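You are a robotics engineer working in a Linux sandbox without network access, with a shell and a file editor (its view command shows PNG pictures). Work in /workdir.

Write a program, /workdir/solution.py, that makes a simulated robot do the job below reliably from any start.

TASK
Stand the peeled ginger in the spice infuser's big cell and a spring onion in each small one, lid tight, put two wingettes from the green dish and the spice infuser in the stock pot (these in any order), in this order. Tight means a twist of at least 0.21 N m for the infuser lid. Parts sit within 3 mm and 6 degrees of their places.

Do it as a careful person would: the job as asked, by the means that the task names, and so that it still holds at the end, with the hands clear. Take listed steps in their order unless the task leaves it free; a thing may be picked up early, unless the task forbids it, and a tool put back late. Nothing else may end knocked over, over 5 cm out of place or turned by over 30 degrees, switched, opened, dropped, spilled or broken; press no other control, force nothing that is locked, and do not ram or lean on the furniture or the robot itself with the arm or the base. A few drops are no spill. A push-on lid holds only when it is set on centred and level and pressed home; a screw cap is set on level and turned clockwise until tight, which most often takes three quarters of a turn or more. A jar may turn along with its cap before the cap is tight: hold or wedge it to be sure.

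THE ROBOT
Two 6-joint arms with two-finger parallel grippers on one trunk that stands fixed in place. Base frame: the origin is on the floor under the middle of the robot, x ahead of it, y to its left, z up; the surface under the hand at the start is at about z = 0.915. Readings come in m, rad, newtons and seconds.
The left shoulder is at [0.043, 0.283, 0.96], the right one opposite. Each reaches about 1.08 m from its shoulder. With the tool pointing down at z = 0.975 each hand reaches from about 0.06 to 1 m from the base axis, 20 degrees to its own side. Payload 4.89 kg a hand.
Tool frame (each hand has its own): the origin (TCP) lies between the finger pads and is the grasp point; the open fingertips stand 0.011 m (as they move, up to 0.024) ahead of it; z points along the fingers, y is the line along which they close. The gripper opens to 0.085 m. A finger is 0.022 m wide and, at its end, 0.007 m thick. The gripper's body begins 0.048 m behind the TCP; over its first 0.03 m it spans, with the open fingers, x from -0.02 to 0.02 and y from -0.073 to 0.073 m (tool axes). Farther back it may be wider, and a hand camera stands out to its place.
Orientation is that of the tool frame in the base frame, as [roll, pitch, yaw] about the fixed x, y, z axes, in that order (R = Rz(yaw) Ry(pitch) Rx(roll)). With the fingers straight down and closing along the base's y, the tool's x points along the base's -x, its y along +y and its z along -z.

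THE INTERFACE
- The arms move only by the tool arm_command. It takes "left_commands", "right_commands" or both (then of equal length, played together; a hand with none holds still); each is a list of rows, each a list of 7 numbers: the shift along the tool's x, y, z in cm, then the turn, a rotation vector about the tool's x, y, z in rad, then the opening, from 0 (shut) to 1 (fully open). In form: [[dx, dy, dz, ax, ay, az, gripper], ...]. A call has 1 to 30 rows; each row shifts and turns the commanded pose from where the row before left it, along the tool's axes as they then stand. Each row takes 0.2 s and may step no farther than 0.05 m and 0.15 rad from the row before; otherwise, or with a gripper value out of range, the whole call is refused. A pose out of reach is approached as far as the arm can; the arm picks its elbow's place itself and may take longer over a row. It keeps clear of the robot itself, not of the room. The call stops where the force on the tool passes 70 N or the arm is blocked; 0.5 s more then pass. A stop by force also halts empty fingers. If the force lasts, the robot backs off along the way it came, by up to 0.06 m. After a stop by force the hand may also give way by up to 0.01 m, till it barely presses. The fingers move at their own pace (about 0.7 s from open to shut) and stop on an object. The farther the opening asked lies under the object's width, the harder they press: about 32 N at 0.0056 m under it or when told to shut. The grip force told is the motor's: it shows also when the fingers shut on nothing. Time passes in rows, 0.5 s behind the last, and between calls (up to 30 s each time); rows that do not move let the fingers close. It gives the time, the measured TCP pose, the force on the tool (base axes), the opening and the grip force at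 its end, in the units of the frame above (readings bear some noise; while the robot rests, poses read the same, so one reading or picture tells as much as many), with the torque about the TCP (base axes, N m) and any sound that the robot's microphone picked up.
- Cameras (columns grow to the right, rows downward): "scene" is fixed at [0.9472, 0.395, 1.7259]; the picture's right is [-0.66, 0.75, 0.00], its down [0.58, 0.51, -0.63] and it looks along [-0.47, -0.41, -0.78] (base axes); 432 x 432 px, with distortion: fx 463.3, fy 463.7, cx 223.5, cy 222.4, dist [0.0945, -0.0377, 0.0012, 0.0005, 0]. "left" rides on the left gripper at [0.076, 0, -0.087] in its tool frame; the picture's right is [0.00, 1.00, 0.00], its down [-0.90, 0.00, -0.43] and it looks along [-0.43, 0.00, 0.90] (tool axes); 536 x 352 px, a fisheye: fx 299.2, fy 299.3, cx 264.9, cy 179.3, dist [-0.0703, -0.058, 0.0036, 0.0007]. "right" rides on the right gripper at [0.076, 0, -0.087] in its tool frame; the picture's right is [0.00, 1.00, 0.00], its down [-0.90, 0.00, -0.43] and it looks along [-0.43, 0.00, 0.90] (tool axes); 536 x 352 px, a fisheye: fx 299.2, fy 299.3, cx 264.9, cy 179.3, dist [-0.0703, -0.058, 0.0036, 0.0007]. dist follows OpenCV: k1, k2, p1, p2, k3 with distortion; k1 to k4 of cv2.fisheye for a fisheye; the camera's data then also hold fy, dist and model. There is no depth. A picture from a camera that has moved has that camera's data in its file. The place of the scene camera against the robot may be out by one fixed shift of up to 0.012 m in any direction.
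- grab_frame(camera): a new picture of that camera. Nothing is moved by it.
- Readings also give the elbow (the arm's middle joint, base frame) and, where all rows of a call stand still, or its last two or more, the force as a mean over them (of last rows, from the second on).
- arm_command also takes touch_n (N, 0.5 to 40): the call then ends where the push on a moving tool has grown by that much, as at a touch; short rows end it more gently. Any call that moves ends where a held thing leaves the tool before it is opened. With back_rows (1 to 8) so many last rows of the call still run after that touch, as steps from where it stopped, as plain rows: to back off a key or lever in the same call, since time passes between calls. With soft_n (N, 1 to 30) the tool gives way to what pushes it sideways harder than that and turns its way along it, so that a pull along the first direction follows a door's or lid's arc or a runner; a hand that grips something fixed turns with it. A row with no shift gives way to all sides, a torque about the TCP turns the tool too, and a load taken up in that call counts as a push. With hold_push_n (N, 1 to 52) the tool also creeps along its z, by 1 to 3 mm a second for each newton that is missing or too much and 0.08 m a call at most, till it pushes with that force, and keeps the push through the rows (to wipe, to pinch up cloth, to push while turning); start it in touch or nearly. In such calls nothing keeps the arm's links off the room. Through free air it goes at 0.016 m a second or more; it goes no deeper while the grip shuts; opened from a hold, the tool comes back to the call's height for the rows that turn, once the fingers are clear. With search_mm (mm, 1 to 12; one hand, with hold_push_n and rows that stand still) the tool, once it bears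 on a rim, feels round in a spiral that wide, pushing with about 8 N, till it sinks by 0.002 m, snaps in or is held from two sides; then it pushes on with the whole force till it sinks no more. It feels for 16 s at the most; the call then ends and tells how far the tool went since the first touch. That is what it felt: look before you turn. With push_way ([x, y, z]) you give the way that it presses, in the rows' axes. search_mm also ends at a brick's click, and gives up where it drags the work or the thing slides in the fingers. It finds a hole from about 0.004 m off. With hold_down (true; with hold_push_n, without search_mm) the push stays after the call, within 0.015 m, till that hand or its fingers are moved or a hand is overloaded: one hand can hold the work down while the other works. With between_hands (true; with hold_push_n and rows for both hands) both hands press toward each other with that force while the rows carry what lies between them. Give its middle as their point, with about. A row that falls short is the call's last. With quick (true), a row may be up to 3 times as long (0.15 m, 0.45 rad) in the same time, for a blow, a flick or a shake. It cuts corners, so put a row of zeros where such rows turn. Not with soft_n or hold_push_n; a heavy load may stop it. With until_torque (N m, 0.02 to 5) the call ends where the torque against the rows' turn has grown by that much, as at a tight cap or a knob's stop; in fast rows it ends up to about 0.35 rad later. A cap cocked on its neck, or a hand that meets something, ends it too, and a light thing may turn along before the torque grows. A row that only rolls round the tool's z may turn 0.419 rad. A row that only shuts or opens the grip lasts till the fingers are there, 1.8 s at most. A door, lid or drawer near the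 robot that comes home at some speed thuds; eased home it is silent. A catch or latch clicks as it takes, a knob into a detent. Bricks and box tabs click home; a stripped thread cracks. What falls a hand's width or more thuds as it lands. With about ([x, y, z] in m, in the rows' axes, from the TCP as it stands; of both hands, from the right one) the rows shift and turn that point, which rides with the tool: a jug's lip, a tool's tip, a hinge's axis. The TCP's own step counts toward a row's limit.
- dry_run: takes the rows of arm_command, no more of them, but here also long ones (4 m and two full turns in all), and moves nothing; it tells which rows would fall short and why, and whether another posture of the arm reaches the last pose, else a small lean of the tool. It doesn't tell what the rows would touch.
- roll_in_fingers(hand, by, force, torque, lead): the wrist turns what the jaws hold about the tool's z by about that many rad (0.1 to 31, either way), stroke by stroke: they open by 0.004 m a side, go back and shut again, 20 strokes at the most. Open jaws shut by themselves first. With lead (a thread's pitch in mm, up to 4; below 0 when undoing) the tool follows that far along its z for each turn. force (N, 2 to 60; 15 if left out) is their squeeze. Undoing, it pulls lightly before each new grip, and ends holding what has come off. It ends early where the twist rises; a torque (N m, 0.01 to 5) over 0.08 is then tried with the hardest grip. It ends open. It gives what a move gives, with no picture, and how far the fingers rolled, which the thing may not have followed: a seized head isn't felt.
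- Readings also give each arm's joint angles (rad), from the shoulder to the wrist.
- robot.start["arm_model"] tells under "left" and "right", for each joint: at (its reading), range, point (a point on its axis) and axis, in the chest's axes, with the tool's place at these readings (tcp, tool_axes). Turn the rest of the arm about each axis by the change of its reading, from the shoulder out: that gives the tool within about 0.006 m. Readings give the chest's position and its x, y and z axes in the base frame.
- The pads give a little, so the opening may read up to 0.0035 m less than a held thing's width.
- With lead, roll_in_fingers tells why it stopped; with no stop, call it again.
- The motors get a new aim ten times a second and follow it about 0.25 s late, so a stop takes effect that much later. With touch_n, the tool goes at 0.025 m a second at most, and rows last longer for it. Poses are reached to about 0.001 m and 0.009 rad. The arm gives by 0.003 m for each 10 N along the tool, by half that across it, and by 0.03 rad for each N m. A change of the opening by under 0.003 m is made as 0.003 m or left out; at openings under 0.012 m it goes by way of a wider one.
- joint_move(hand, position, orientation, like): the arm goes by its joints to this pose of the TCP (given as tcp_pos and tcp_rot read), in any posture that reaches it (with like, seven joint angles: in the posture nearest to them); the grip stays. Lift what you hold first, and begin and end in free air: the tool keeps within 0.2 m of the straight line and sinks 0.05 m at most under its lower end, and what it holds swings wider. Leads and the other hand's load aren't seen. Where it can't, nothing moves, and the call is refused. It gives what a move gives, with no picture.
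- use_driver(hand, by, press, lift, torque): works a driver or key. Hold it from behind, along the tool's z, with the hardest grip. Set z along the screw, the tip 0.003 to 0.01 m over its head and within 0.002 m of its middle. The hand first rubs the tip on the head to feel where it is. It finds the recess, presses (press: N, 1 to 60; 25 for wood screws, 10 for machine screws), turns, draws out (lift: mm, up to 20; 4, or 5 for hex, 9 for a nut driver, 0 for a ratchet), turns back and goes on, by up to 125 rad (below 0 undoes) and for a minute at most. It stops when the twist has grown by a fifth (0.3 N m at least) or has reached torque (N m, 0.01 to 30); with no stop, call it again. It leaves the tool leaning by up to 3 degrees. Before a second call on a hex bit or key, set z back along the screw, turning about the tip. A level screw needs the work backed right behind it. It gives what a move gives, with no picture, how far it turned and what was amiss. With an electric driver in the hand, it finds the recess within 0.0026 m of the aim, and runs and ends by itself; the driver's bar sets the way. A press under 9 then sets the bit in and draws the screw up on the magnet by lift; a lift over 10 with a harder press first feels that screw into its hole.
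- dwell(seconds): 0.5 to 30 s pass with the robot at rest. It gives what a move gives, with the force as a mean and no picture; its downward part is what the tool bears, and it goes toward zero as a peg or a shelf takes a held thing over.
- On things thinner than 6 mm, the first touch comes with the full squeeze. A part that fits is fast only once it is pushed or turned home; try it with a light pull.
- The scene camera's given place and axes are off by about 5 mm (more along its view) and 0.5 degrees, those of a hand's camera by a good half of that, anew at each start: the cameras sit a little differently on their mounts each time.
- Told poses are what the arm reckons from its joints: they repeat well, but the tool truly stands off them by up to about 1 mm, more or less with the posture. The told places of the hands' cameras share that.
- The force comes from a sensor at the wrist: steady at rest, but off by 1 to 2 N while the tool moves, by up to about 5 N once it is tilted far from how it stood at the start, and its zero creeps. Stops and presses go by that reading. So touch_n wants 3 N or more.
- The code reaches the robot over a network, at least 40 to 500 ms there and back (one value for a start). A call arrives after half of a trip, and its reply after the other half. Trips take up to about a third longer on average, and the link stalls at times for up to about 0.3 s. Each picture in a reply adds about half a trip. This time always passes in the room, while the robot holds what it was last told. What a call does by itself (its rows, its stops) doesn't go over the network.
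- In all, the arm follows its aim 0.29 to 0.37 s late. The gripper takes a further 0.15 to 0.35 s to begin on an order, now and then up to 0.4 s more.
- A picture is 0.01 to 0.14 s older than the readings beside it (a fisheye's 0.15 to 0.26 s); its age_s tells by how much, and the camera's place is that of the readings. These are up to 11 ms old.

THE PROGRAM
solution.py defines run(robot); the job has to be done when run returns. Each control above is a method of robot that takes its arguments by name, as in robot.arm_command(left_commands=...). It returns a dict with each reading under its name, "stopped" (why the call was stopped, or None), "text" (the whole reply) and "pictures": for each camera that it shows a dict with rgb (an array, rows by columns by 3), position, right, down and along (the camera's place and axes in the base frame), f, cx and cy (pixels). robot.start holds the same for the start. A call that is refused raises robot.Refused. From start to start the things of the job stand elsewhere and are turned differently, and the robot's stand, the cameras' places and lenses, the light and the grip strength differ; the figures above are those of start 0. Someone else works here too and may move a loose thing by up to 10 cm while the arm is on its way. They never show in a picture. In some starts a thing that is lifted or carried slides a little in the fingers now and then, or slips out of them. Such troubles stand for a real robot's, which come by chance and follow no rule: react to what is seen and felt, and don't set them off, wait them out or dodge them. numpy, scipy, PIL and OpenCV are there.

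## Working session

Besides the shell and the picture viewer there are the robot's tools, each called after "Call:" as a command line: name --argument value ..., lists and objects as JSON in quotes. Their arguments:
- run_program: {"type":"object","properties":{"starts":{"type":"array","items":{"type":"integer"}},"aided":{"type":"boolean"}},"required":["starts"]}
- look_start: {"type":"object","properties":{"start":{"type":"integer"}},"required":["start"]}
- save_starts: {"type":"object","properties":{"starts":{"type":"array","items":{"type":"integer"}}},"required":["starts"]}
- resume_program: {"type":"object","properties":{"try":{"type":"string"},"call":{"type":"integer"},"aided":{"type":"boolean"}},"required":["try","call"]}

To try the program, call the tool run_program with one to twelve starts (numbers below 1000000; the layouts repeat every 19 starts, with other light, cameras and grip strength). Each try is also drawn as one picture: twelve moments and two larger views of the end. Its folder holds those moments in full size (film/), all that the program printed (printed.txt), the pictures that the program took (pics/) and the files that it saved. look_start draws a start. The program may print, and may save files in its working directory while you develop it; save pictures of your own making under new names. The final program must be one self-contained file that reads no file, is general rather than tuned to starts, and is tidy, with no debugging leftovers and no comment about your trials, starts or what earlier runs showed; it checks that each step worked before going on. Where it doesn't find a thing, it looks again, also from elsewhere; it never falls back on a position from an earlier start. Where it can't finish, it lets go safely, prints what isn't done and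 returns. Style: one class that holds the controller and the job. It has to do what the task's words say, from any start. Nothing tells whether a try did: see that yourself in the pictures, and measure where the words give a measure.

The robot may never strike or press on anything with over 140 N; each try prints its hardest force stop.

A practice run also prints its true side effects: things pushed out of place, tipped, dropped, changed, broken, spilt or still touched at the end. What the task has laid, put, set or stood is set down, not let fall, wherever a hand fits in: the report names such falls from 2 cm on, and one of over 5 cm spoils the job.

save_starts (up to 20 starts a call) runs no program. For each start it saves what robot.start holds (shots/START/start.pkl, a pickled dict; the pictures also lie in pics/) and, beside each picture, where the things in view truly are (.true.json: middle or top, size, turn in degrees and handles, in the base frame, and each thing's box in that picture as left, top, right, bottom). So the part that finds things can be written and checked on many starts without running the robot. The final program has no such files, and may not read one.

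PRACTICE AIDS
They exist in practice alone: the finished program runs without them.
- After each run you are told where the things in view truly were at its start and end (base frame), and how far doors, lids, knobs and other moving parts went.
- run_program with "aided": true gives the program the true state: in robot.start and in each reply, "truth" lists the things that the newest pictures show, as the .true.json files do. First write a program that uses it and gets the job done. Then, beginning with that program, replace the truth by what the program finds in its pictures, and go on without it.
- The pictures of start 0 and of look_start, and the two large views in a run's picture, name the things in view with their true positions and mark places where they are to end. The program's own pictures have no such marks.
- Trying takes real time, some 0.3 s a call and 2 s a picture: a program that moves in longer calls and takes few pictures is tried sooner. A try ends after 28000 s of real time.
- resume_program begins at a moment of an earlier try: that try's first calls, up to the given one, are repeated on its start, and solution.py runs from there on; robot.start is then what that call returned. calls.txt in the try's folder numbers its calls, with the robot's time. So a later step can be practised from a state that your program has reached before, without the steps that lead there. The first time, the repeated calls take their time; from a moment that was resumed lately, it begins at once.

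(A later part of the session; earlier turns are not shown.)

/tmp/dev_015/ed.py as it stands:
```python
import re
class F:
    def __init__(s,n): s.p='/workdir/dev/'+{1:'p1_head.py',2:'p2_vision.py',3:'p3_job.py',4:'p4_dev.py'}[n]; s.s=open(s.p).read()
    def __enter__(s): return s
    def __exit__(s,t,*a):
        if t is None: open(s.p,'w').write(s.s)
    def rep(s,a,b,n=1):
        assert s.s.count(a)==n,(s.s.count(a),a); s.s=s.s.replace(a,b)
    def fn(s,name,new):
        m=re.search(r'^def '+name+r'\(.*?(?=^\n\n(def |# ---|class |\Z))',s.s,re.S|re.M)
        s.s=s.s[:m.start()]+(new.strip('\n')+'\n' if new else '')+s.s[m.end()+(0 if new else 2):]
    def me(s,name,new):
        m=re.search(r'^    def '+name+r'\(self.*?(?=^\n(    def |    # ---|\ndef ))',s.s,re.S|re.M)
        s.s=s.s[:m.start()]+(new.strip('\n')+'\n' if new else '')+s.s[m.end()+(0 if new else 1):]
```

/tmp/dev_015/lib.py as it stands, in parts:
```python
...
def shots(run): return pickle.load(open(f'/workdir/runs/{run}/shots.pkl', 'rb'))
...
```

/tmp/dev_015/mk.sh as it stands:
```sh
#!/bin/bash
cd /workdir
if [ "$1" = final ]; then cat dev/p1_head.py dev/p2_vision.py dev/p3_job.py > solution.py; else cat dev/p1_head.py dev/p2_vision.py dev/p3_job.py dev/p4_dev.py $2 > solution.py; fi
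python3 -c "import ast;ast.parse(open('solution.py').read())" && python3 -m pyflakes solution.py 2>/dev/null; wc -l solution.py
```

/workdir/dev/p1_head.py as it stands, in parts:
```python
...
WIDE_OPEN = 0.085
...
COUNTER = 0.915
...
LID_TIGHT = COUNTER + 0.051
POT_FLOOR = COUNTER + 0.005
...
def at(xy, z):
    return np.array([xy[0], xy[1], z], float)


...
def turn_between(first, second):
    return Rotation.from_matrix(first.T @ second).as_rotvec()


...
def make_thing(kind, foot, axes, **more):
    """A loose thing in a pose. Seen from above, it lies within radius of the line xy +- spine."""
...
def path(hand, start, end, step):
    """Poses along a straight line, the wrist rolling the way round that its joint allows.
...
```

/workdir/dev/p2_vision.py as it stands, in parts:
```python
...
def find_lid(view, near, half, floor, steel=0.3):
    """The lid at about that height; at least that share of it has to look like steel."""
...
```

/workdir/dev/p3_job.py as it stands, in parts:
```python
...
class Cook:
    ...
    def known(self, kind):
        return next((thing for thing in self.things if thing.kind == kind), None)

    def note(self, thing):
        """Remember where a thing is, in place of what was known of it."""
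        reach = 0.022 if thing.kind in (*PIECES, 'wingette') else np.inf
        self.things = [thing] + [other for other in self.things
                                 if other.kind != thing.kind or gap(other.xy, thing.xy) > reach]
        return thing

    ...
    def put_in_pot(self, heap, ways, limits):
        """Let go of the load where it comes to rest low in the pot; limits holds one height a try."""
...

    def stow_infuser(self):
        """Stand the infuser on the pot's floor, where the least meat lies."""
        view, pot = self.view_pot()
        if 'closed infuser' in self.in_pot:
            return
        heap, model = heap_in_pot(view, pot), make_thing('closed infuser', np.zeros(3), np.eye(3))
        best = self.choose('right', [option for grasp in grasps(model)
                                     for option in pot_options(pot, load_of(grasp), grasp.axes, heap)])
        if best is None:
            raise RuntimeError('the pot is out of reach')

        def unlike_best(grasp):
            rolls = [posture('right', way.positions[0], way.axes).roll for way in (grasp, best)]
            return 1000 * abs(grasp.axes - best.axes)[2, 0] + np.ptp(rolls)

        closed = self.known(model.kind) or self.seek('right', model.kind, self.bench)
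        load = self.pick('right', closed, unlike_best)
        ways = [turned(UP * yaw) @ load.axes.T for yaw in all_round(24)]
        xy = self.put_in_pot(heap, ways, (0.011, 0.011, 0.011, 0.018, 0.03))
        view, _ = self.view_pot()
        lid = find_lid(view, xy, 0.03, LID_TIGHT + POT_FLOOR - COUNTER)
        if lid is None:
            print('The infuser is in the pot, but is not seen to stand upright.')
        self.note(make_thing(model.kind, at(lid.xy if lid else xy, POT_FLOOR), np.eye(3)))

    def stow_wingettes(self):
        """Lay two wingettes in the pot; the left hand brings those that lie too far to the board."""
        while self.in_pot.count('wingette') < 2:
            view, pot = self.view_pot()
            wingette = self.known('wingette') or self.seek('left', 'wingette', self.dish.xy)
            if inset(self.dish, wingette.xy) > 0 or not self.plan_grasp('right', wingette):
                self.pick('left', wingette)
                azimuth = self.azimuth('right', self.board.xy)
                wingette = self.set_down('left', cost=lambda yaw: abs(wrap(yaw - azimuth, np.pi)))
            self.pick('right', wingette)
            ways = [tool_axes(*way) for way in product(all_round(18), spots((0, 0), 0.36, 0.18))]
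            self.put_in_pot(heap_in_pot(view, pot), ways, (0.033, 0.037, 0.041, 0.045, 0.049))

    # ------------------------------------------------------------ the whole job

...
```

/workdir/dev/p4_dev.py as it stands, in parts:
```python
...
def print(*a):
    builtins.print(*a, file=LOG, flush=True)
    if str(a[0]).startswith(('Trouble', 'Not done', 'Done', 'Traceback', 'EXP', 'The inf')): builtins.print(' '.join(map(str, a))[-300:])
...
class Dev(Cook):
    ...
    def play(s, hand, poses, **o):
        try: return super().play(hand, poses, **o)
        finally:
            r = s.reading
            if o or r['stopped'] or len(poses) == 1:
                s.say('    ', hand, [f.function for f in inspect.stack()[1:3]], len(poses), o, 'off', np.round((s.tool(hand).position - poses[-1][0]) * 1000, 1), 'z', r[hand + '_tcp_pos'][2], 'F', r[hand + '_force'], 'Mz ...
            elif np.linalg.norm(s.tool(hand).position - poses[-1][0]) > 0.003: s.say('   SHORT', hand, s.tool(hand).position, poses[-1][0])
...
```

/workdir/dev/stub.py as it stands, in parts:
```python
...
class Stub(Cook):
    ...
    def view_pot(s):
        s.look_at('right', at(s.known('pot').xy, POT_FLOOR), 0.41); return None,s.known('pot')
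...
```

```bash
cd /workdir && cat runs/*/log.txt | grep "^Trouble" | sed -E 's/row [0-9]+//' | sort | uniq -c | sort -rn | head -30; cat dev/slides.py; python3 dev/slides.py 031 | head -30
```

```text
     24 Trouble: stopped in  (left hand): the held thing left the tool; the commanded pose is now the measured one.
     21 Trouble: the infuser is not to be seen.
     16 Trouble: the left hand cannot get at the wingette.
     12 Trouble: the fingers met something on their way to the lid.
     11 Trouble: the fingers met something on their way to the onion.
     10 Trouble: the left hand cannot get at the onion.
      8 Trouble: there is no room for the wingette in the pot.
      8 Trouble: the fingers did not get a hold.
      7 Trouble: the ginger does not stay in one place.
      6 Trouble: the left hand cannot get at the ginger.
      6 Trouble: the fingers met something on their way to the wingette.
      3 Trouble: stopped in  (right hand): the held thing left the tool; the commanded pose is now the measured one.
      3 Trouble: dropped.
      2 Trouble: the lid does not go into its place.
      2 Trouble: the board or the dish is not to be seen.
      1 Trouble: there is no room for the closed infuser in the pot.
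      1 Trouble: the onion does not go into its place.
exec(open('/workdir/dev/lib.py').read())
import re,collections
N={'ginger':('peeled ginger piece',0.0245),'onion':('spring onion piece',0.0245),'lid':('infuser lid',0.014),'closed infuser':('spice infuser',0.03),'wingette':('wingette',0.011)}
R=collections.defaultdict(list); outs=collections.Counter()
for d in sorted(sum([glob.glob('runs/%s*'%a) for a in sys.argv[1:]],[])):
    for s in shots(os.path.basename(d)):
        if s['load'] and s['load']['kind'] in N:
            l=Record(**s['load']); t=Record(**s['tool']); name,h=N[l.kind]
            want=t.position+t.axes@(l.foot+l.axes[:,2]*h); T=true(s,name)
            if T:
                T=min(T,key=lambda x:np.linalg.norm(x['centre']-want)); R[l.kind].append((round((want[2]-T['centre'][2])*1000),T['tilt'],d[5:8]+'/'+d[14:]))
    p=d+('/log.txt' if os.path.exists(d+'/log.txt') else '/printed.txt'); last=None
    for line in open(p):
        m=re.search(r'spot (ginger|onion|lid|wingette|closed infuser)',line)
        if m: last=m[1]
        if line.startswith('Trouble') and ('left the tool' in line or 'slipped' in line): outs[last]+=1; print(d[5:8]+'/'+d[14:],last,end='; ')
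print()
for k,v in R.items(): print(k,len(v),'out',outs[k],[x for x in v if abs(x[0])>2])
031/161 onion; 031/167 ginger; 031/167 onion; 
ginger 12 out 1 []
onion 36 out 2 []
lid 12 out 0 []
closed infuser 12 out 0 []
wingette 24 out 0 []
```

```bash
cd /workdir && cat > dev/moved.py <<'E'
exec(open('/workdir/dev/lib.py').read())
for d in sorted(sum([glob.glob('runs/%s*'%a) for a in sys.argv[1:]],[])):
    if not os.path.exists(d+'/shots.pkl'): continue
    last={}; out=[]
    for s in shots(os.path.basename(d)):
        names=[t['name'] for t in s['truth'] or []]
        for t in s['truth'] or []:
            if 'centre' not in t or t['name'] in('chicken wing',): continue
            c=np.array(t['centre']); L=last.setdefault(t['name'],[])
            if L and min(np.linalg.norm(c-x) for x in L)>0.012 and abs(c[2]-L[0][2])<0.0035 and len(L)>={'spring onion piece':3,'wingette':2}.get(t['name'],1) and abs(c[1])>0.03 and not (t['name']=='wingette' and 'wingettes' in s['tag']):
                out.append((s['n'],s['tag'][:30],t['name'],tuple(L[0][:2]),tuple(c[:2])))
            if not L or min(np.linalg.norm(c-x) for x in L)>0.012: L.append(c)
    if out: print(d[5:],out[:4])
E
python3 dev/moved.py 015 016 018 021 029 031 | cut -c1-400 | head -40
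```

```text
015_start19 [(140, 'view_pot/stow_infuser', 'stock pot', (0.68, -0.217), (0.68, -0.203)), (155, 'seek/stow_wingette', 'peeled ginger piece', (0.6, 0.155), (0.717, -0.124)), (155, 'seek/stow_wingette', 'spring onion piece', (0.522, 0.157), (0.742, -0.135)), (155, 'seek/stow_wingette', 'spring onion piece', (0.522, 0.157), (0.733, -0.15))]
015_start20 [(160, 'view_pot/stow_infuser', 'stock pot', (0.73, -0.317), (0.74, -0.303)), (176, 'seek/stow_wingette', 'peeled ginger piece', (0.623, 0.054), (0.787, -0.232)), (176, 'seek/stow_wingette', 'spring onion piece', (0.545, 0.064), (0.813, -0.24)), (176, 'seek/stow_wingette', 'spring onion piece', (0.545, 0.064), (0.808, -0.256))]
015_start23 [(133, 'seek/stow_wingette', 'peeled ginger piece', (0.6, 0.105), (0.734, -0.188)), (133, 'seek/stow_wingette', 'spring onion piece', (0.522, 0.107), (0.75, -0.206)), (133, 'seek/stow_wingette', 'spring onion piece', (0.522, 0.107), (0.738, -0.217)), (133, 'seek/stow_wingette', 'spring onion piece', (0.522, 0.107), (0.722, -0.212))]
015_start24 [(182, 'seek/stow_wingette', 'peeled ginger piece', (0.65, 0.105), (0.77, -0.188)), (182, 'seek/stow_wingette', 'spring onion piece', (0.572, 0.107), (0.785, -0.208)), (182, 'seek/stow_wingette', 'spring onion piece', (0.572, 0.107), (0.771, -0.218)), (182, 'seek/stow_wingette', 'spring onion piece', (0.572, 0.107), (0.756, -0.209))]
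015_start25 [(183, 'seek/stow_wingette', 'peeled ginger piece', (0.75, 0.155), (0.873, -0.153)), (183, 'seek/stow_wingette', 'spring onion piece', (0.672, 0.157), (0.896, -0.169)), (183, 'seek/stow_wingette', 'spring onion piece', (0.672, 0.157), (0.882, -0.175)), (183, 'seek/stow_wingette', 'spring onion piece', (0.672, 0.157), (0.897, -0.152))]
015_start27 [(174, 'view_pot/stow_infuser', 'stock pot', (0.78, -0.267), (0.757, -0.201)), (209, 'seek/stow_wingette', 'peeled ginger piece', (0.7, 0.105), (0.792, -0.118)), (209, 'seek/stow_wingette', 'spring onion piece', (0.622, 0.107), (0.805, -0.142)), (209, 'seek/stow_wingette', 'spring onion piece', (0.622, 0.107), (0.789, -0.149))]
015_start28 [(139, 'view_pot/stow_infuser', 'spring onion piece', (0.722, 0.157), (0.788, -0.14)), (139, 'view_pot/stow_infuser', 'stock pot', (0.874, -0.212), (0.809, -0.14))]
015_start29 [(169, 'view_pot/stow_infuser', 'stock pot', (0.73, -0.167), (0.739, -0.156)), (183, 'seek/stow_wingette', 'peeled ginger piece', (0.637, 0.208), (0.791, -0.085)), (183, 'seek/stow_wingette', 'spring onion piece', (0.559, 0.209), (0.81, -0.096)), (183, 'seek/stow_wingette', 'spring onion piece', (0.559, 0.209), (0.802, -0.111))]
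015_start30 [(132, 'seek/stow_wingette', 'peeled ginger piece', (0.8, 0.255), (0.937, -0.044)), (132, 'seek/stow_wingette', 'spring onion piece', (0.722, 0.257), (0.96, -0.054)), (132, 'seek/stow_wingette', 'spring onion piece', (0.722, 0.257), (0.95, -0.069)), (132, 'seek/stow_wingette', 'spring onion piece', (0.722, 0.257), (0.934, -0.068))]
015_start31 [(153, 'view_pot/stow_infuser', 'stock pot', (0.876, -0.205), (0.885, -0.194)), (189, 'seek/stow_wingette', 'peeled ginger piece', (0.8, 0.155), (0.936, -0.116)), (189, 'seek/stow_wingette', 'spring onion piece', (0.722, 0.157), (0.956, -0.115)), (189, 'seek/stow_wingette', 'spring onion piece', (0.722, 0.157), (0.959, -0.131))]
015_start34 [(140, 'seek/stow_wingette', 'peeled ginger piece', (0.6, 0.155), (0.731, -0.143)), (140, 'seek/stow_wingette', 'spring onion piece', (0.522, 0.157), (0.748, -0.16)), (140, 'seek/stow_wingette', 'spring onion piece', (0.522, 0.157), (0.735, -0.171)), (140, 'seek/stow_wingette', 'spring onion piece', (0.522, 0.157), (0.72, -0.165))]
016_start22 [(214, 'view_pot/stow_infuser', 'peeled ginger piece', (0.571, 0.193), (0.601, -0.161)), (214, 'view_pot/stow_infuser', 'spring onion piece', (0.494, 0.2), (0.601, -0.137)), (214, 'view_pot/stow_infuser', 'spring onion piece', (0.494, 0.2), (0.617, -0.139)), (214, 'view_pot/stow_infuser', 'spring onion piece', (0.494, 0.2), (0.625, -0.152))]
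016_start25 [(182, 'view_pot/stow_infuser', 'peeled ginger piece', (0.75, 0.155), (0.746, -0.195)), (182, 'view_pot/stow_infuser', 'spring onion piece', (0.672, 0.157), (0.771, -0.186)), (182, 'view_pot/stow_infuser', 'spring onion piece', (0.672, 0.157), (0.773, -0.204)), (182, 'view_pot/stow_infuser', 'spring onion piece', (0.672, 0.157), (0.76, -0.214))]
016_start26 [(236, 'view_pot/stow_infuser', 'peeled ginger piece', (0.7, 0.205), (0.699, -0.144)), (236, 'view_pot/stow_infuser', 'spring onion piece', (0.622, 0.207), (0.723, -0.138)), (236, 'view_pot/stow_infuser', 'spring onion piece', (0.622, 0.207), (0.726, -0.153)), (236, 'view_pot/stow_infuser', 'spring onion piece', (0.622, 0.207), (0.713, -0.164))]
016_start28 [(226, 'view_pot/stow_infuser', 'spring onion piece', (0.722, 0.157), (0.855, -0.279))]
016_start31 [(210, 'view_pot/stow_infuser', 'spring onion piece', (0.722, 0.157), (0.854, -0.275))]
016_start33 [(219, 'view_pot/stow_infuser', 'peeled ginger piece', (0.676, 0.099), (0.695, -0.253)), (219, 'view_pot/stow_infuser', 'spring onion piece', (0.599, 0.092), (0.721, -0.257)), (219, 'view_pot/stow_infuser', 'spring onion piece', (0.599, 0.092), (0.705, -0.23)), (219, 'view_pot/stow_infuser', 'spring onion piece', (0.599, 0.092), (0.72, -0.238))]
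016_start36 [(184, 'view_pot/stow_infuser', 'peeled ginger piece', (0.684, 0.197), (0.697, -0.149)), (184, 'view_pot/stow_infuser', 'spring onion piece', (0.606, 0.204), (0.72, -0.139)), (184, 'view_pot/stow_infuser', 'spring onion piece', (0.606, 0.204), (0.725, -0.156)), (184, 'view_pot/stow_infuser', 'spring onion piece', (0.606, 0.204), (0.713, -0.168))]
018_start100 [(188, 'view_pot/stow_infuser', 'peeled ginger piece', (0.65, 0.105), (0.641, -0.245)), (188, 'view_pot/stow_infuser', 'spring onion piece', (0.572, 0.107), (0.649, -0.221)), (188, 'view_pot/stow_infuser', 'spring onion piece', (0.572, 0.107), (0.665, -0.246)), (188, 'view_pot/stow_infuser', 'spring onion piece', (0.572, 0.107), (0.663, -0.229))]
018_start101 [(180, 'view_pot/stow_infuser', 'peeled ginger piece', (0.75, 0.155), (0.879, -0.151)), (180, 'view_pot/stow_infuser', 'spring onion piece', (0.672, 0.157), (0.898, -0.171)), (180, 'view_pot/stow_infuser', 'spring onion piece', (0.672, 0.157), (0.882, -0.176)), (180, 'view_pot/stow_infuser', 'spring onion piece', (0.672, 0.157), (0.904, -0.156))]
018_start106 [(184, 'view_pot/stow_infuser', 'peeled ginger piece', (0.8, 0.255), (0.875, -0.103)), (184, 'view_pot/stow_infuser', 'spring onion piece', (0.722, 0.257), (0.899, -0.119)), (184, 'view_pot/stow_infuser', 'spring onion piece', (0.722, 0.257), (0.885, -0.127)), (184, 'view_pot/stow_infuser', 'spring onion piece', (0.722, 0.257), (0.899, -0.1))]
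018_start109 [(212, 'view_pot/stow_infuser', 'peeled ginger piece', (0.676, 0.1), (0.835, -0.199)), (212, 'view_pot/stow_infuser', 'spring onion piece', (0.599, 0.092), (0.826, -0.224)), (212, 'view_pot/stow_infuser', 'spring onion piece', (0.599, 0.092), (0.842, -0.227)), (212, 'view_pot/stow_infuser', 'spring onion piece', (0.599, 0.092), (0.853, -0.215))]
018_start111 [(172, 'view_pot/stow_infuser', 'peeled ginger piece', (0.8, 0.105), (0.92, -0.205)), (172, 'view_pot/stow_infuser', 'spring onion piece', (0.722, 0.107), (0.944, -0.202)), (172, 'view_pot/stow_infuser', 'spring onion piece', (0.722, 0.107), (0.928, -0.227)), (172, 'view_pot/stow_infuser', 'spring onion piece', (0.722, 0.107), (0.944, -0.219))]
018_start96 [(115, 'pick/put_lid_on', 'infuser lid', (0.559, 0.148), (0.574, 0.096)), (177, 'view_pot/stow_infuser', 'peeled ginger piece', (0.623, 0.054), (0.649, -0.315)), (177, 'view_pot/stow_infuser', 'spring onion piece', (0.545, 0.064), (0.654, -0.291)), (177, 'view_pot/stow_infuser', 'spring onion piece', (0.545, 0.064), (0.674, -0.311))]
018_start97 [(187, 'view_pot/stow_infuser', 'peeled ginger piece', (0.593, 0.09), (0.729, -0.2)), (187, 'view_pot/stow_infuser', 'spring onion piece', (0.515, 0.093), (0.748, -0.215)), (187, 'view_pot/stow_infuser', 'spring onion piece', (0.515, 0.093), (0.719, -0.222)), (187, 'view_pot/stow_infuser', 'spring onion piece', (0.515, 0.093), (0.736, -0.227))]
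018_start99 [(193, 'view_pot/stow_infuser', 'peeled ginger piece', (0.6, 0.105), (0.597, -0.257)), (193, 'view_pot/stow_infuser', 'spring onion piece', (0.522, 0.107), (0.602, -0.234)), (193, 'view_pot/stow_infuser', 'spring onion piece', (0.522, 0.107), (0.622, -0.254)), (193, 'view_pot/stow_infuser', 'spring onion piece', (0.522, 0.107), (0.618, -0.239))]
021_start117 [(171, 'view_pot/stow_infuser', 'peeled ginger piece', (0.571, 0.193), (0.73, -0.098)), (171, 'view_pot/stow_infuser', 'spring onion piece', (0.494, 0.2), (0.748, -0.114)), (171, 'view_pot/stow_infuser', 'spring onion piece', (0.494, 0.2), (0.72, -0.12)), (171, 'view_pot/stow_infuser', 'spring onion piece', (0.494, 0.2), (0.736, -0.127))]
021_start121 [(199, 'view_pot/stow_infuser', 'peeled ginger piece', (0.7, 0.205), (0.826, -0.101)), (199, 'view_pot/stow_infuser', 'spring onion piece', (0.622, 0.207), (0.835, -0.127)), (199, 'view_pot/stow_infuser', 'spring onion piece', (0.622, 0.207), (0.819, -0.123)), (199, 'view_pot/stow_infuser', 'spring onion piece', (0.622, 0.207), (0.846, -0.115))]
021_start122 [(173, 'view_pot/stow_infuser', 'peeled ginger piece', (0.7, 0.105), (0.699, -0.259)), (173, 'view_pot/stow_infuser', 'spring onion piece', (0.622, 0.107), (0.704, -0.233)), (173, 'view_pot/stow_infuser', 'spring onion piece', (0.622, 0.107), (0.724, -0.254)), (173, 'view_pot/stow_infuser', 'spring onion piece', (0.622, 0.107), (0.721, -0.238))]
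021_start123 [(208, 'view_pot/stow_infuser', 'peeled ginger piece', (0.8, 0.155), (0.911, -0.142)), (208, 'view_pot/stow_infuser', 'spring onion piece', (0.722, 0.157), (0.934, -0.16)), (208, 'view_pot/stow_infuser', 'spring onion piece', (0.722, 0.157), (0.936, -0.143)), (208, 'view_pot/stow_infuser', 'spring onion piece', (0.722, 0.157), (0.918, -0.165))]
021_start124 [(170, 'view_pot/stow_infuser', 'peeled ginger piece', (0.637, 0.208), (0.648, -0.157)), (170, 'view_pot/stow_infuser', 'spring onion piece', (0.559, 0.209), (0.654, -0.134)), (170, 'view_pot/stow_infuser', 'spring onion piece', (0.559, 0.209), (0.672, -0.156)), (170, 'view_pot/stow_infuser', 'spring onion piece', (0.559, 0.209), (0.669, -0.14))]
021_start125 [(195, 'view_pot/stow_infuser', 'peeled ginger piece', (0.8, 0.255), (0.874, -0.103)), (195, 'view_pot/stow_infuser', 'spring onion piece', (0.722, 0.257), (0.899, -0.102)), (195, 'view_pot/stow_infuser', 'spring onion piece', (0.722, 0.257), (0.883, -0.126)), (195, 'view_pot/stow_infuser', 'spring onion piece', (0.722, 0.257), (0.898, -0.119))]
021_start126 [(173, 'view_pot/stow_infuser', 'peeled ginger piece', (0.8, 0.155), (0.921, -0.143)), (173, 'view_pot/stow_infuser', 'spring onion piece', (0.722, 0.157), (0.941, -0.137)), (173, 'view_pot/stow_infuser', 'spring onion piece', (0.722, 0.157), (0.939, -0.165)), (173, 'view_pot/stow_infuser', 'spring onion piece', (0.722, 0.157), (0.948, -0.151))]
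021_start127 [(181, 'view_pot/stow_infuser', 'peeled ginger piece', (0.734, 0.104), (0.759, -0.237)), (181, 'view_pot/stow_infuser', 'spring onion piece', (0.657, 0.108), (0.766, -0.26)), (181, 'view_pot/stow_infuser', 'spring onion piece', (0.657, 0.108), (0.739, -0.252)), (181, 'view_pot/stow_infuser', 'spring onion piece', (0.657, 0.108), (0.75, -0.266))]
021_start129 [(180, 'view_pot/stow_infuser', 'peeled ginger piece', (0.6, 0.155), (0.727, -0.148)), (180, 'view_pot/stow_infuser', 'spring onion piece', (0.522, 0.157), (0.745, -0.164)), (180, 'view_pot/stow_infuser', 'spring onion piece', (0.522, 0.157), (0.718, -0.172)), (180, 'view_pot/stow_infuser', 'spring onion piece', (0.522, 0.157), (0.734, -0.176))]
021_start131 [(187, 'view_pot/stow_infuser', 'peeled ginger piece', (0.684, 0.197), (0.699, -0.159)), (187, 'view_pot/stow_infuser', 'spring onion piece', (0.606, 0.204), (0.72, -0.138)), (187, 'view_pot/stow_infuser', 'spring onion piece', (0.606, 0.204), (0.722, -0.155)), (187, 'view_pot/stow_infuser', 'spring onion piece', (0.606, 0.204), (0.704, -0.133))]
021_start132 [(177, 'view_pot/stow_infuser', 'peeled ginger piece', (0.7, 0.205), (0.701, -0.157)), (177, 'view_pot/stow_infuser', 'spring onion piece', (0.622, 0.207), (0.707, -0.131)), (177, 'view_pot/stow_infuser', 'spring onion piece', (0.622, 0.207), (0.727, -0.154)), (177, 'view_pot/stow_infuser', 'spring onion piece', (0.622, 0.207), (0.722, -0.137))]
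029_start133 [(187, 'view_pot/stow_infuser', 'peeled ginger piece', (0.6, 0.155), (0.601, -0.189)), (187, 'view_pot/stow_infuser', 'spring onion piece', (0.522, 0.157), (0.625, -0.2)), (187, 'view_pot/stow_infuser', 'spring onion piece', (0.522, 0.157), (0.6, -0.214)), (187, 'view_pot/stow_infuser', 'spring onion piece', (0.522, 0.157), (0.616, -0.215))]
029_start134 [(187, 'view_pot/stow_infuser', 'peeled ginger piece', (0.623, 0.054), (0.775, -0.25)), (187, 'view_pot/stow_infuser', 'spring onion piece', (0.545, 0.064), (0.797, -0.262)), (187, 'view_pot/stow_infuser', 'spring onion piece', (0.545, 0.064), (0.77, -0.274)), (187, 'view_pot/stow_infuser', 'spring onion piece', (0.545, 0.064), (0.788, -0.276))]
029_start137 [(174, 'view_pot/stow_infuser', 'peeled ginger piece', (0.6, 0.105), (0.602, -0.241)), (174, 'view_pot/stow_infuser', 'spring onion piece', (0.522, 0.107), (0.624, -0.252)), (174, 'view_pot/stow_infuser', 'spring onion piece', (0.522, 0.107), (0.598, -0.265)), (174, 'view_pot/stow_infuser', 'spring onion piece', (0.522, 0.107), (0.616, -0.266))]
```

```bash
cd /workdir && python3 - <<'E'
exec(open('dev/ed.py').read())
with F(3) as f:
    f.rep('''        xy = self.put_in_pot(heap, ways, (0.011, 0.011, 0.011, 0.018, 0.03))
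        view, _ = self.view_pot()
        lid = find_lid(view, xy, 0.03, LID_TIGHT + POT_FLOOR - COUNTER)
        if lid is None:
            print('The infuser is in the pot, but is not seen to stand upright.')
        self.note(make_thing(model.kind, at(lid.xy if lid else xy, POT_FLOOR), np.eye(3)))
''','''        self.check_standing(self.put_in_pot(heap, ways, (0.011, 0.011, 0.011, 0.018, 0.03)))
''')
    f.rep('''    def stow_infuser(self):''','''    def check_standing(self, xy):
        """See whether the infuser stands at that place in the pot, and note where it is."""
        lid = find_lid(self.view_pot()[0], xy, 0.03, LID_TIGHT + POT_FLOOR - COUNTER)
        if lid is None:
            print('The infuser is in the pot, but is not seen to stand upright.')
        self.note(make_thing('closed infuser', at(lid.xy if lid else xy, POT_FLOOR), np.eye(3)))

    def stow_infuser(self):''')
    f.rep('''(0.033, 0.037, 0.041, 0.045, 0.049))
''','''(0.033, 0.037, 0.041, 0.045, 0.049))
        self.check_standing(self.known('closed infuser').xy)
''')
E
cat > dev/inject.py <<'E'

RATE = {'ginger': 0.5, 'onion': 0.4, 'lid': 0.5, 'wingette': 0.25, 'infuser': 0.0, 'closed infuser': 0.0}
MOST = {'ginger': 1, 'onion': 2, 'lid': 1, 'wingette': 1, 'infuser': 1, 'closed infuser': 1}
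_play = Dev.play
def play(s, hand, poses, **o):
    if not hasattr(Dev, 'rng'): Dev.rng = np.random.default_rng(int(abs(s.robot.start['pictures']['scene']['position'][0]) * 1e6))
    load = s.load[hand]; who = inspect.stack()[2].function
    if load and who in ('go', 'seat') and len(poses) > 8 and MOST[load.kind] > 0 and s.rng.random() < RATE[load.kind] * (1 if who == 'go' else 0.35):
        MOST[load.kind] -= 1
        k = int(s.rng.integers(3, min(len(poses), 29))); aim = s.aim[hand]
        part = [(aim.position, aim.axes)] + poses[:k + 2]
        rows = [[*((b - a) @ R * 100).tolist(), *turn_between(R, Q).tolist(), float(np.clip((aim.opening if i < k else load.width + 0.006) / WIDE_OPEN, 0, 1))] for i, ((a, R), (b, Q)) in enumerate(zip(part, part[1:]))]
        s.reading = s.robot.arm_command(**{f'{hand}_commands': rows}); aim.position, aim.axes = part[-1]; aim.opening = load.width + 0.006
        s.states[s.robot.n] = pickle.dumps({k: v for k, v in vars(s).items() if k not in ('robot', 'reading') and not callable(v)})
        raise RuntimeError(f'INJ {load.kind} {s.robot.n} {who} {aim.position.round(2)}')
    return _play(s, hand, poses, **o)
Dev.play = play
E
sed -i "s/\[f.function for f in inspect.stack()\[1:3\]\]/[f.function for f in inspect.stack()[1:4] if f.function not in ('play', 'move')][:1]/" dev/p4_dev.py
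bash dev/mk.sh dev dev/inject.py; cat dev/res.py; python3 dev/stub.py 3 | tail -3
```

```text
1666 solution.py
# res.py run call < code   : dev build that restores the last saved state before that call and runs the code
import sys,pickle,os,textwrap
st=pickle.load(open(f'/workdir/runs/{sys.argv[1]}/states.pkl','rb')); n=max(k for k in st if k<=int(sys.argv[2]))
open('/tmp/x_res.py','w').write(f'''

def exp(d):
    vars(d).update(pickle.loads({st[n]!r}))
    if {n!=int(sys.argv[2])}: d.aim = {{hand: d.tool(hand) for hand in HANDS}}
{textwrap.indent(sys.stdin.read(),'    ')}
EXPS['all'] = exp
''')
print('state',n,list(st)); os.system('bash /workdir/dev/mk.sh dev /tmp/x_res.py')
   set_down left None (array([0.513, 0.176]), 0.79, array([0., 0.]), 'cost', 2.5) 0.0s
   put_in_pot right None (array([0.011, 0.   ]), -0.35, array([-0.18, -0.  ]), 'cost', 3.66) 0.0s
The infuser is in the pot, but is not seen to stand upright.
```

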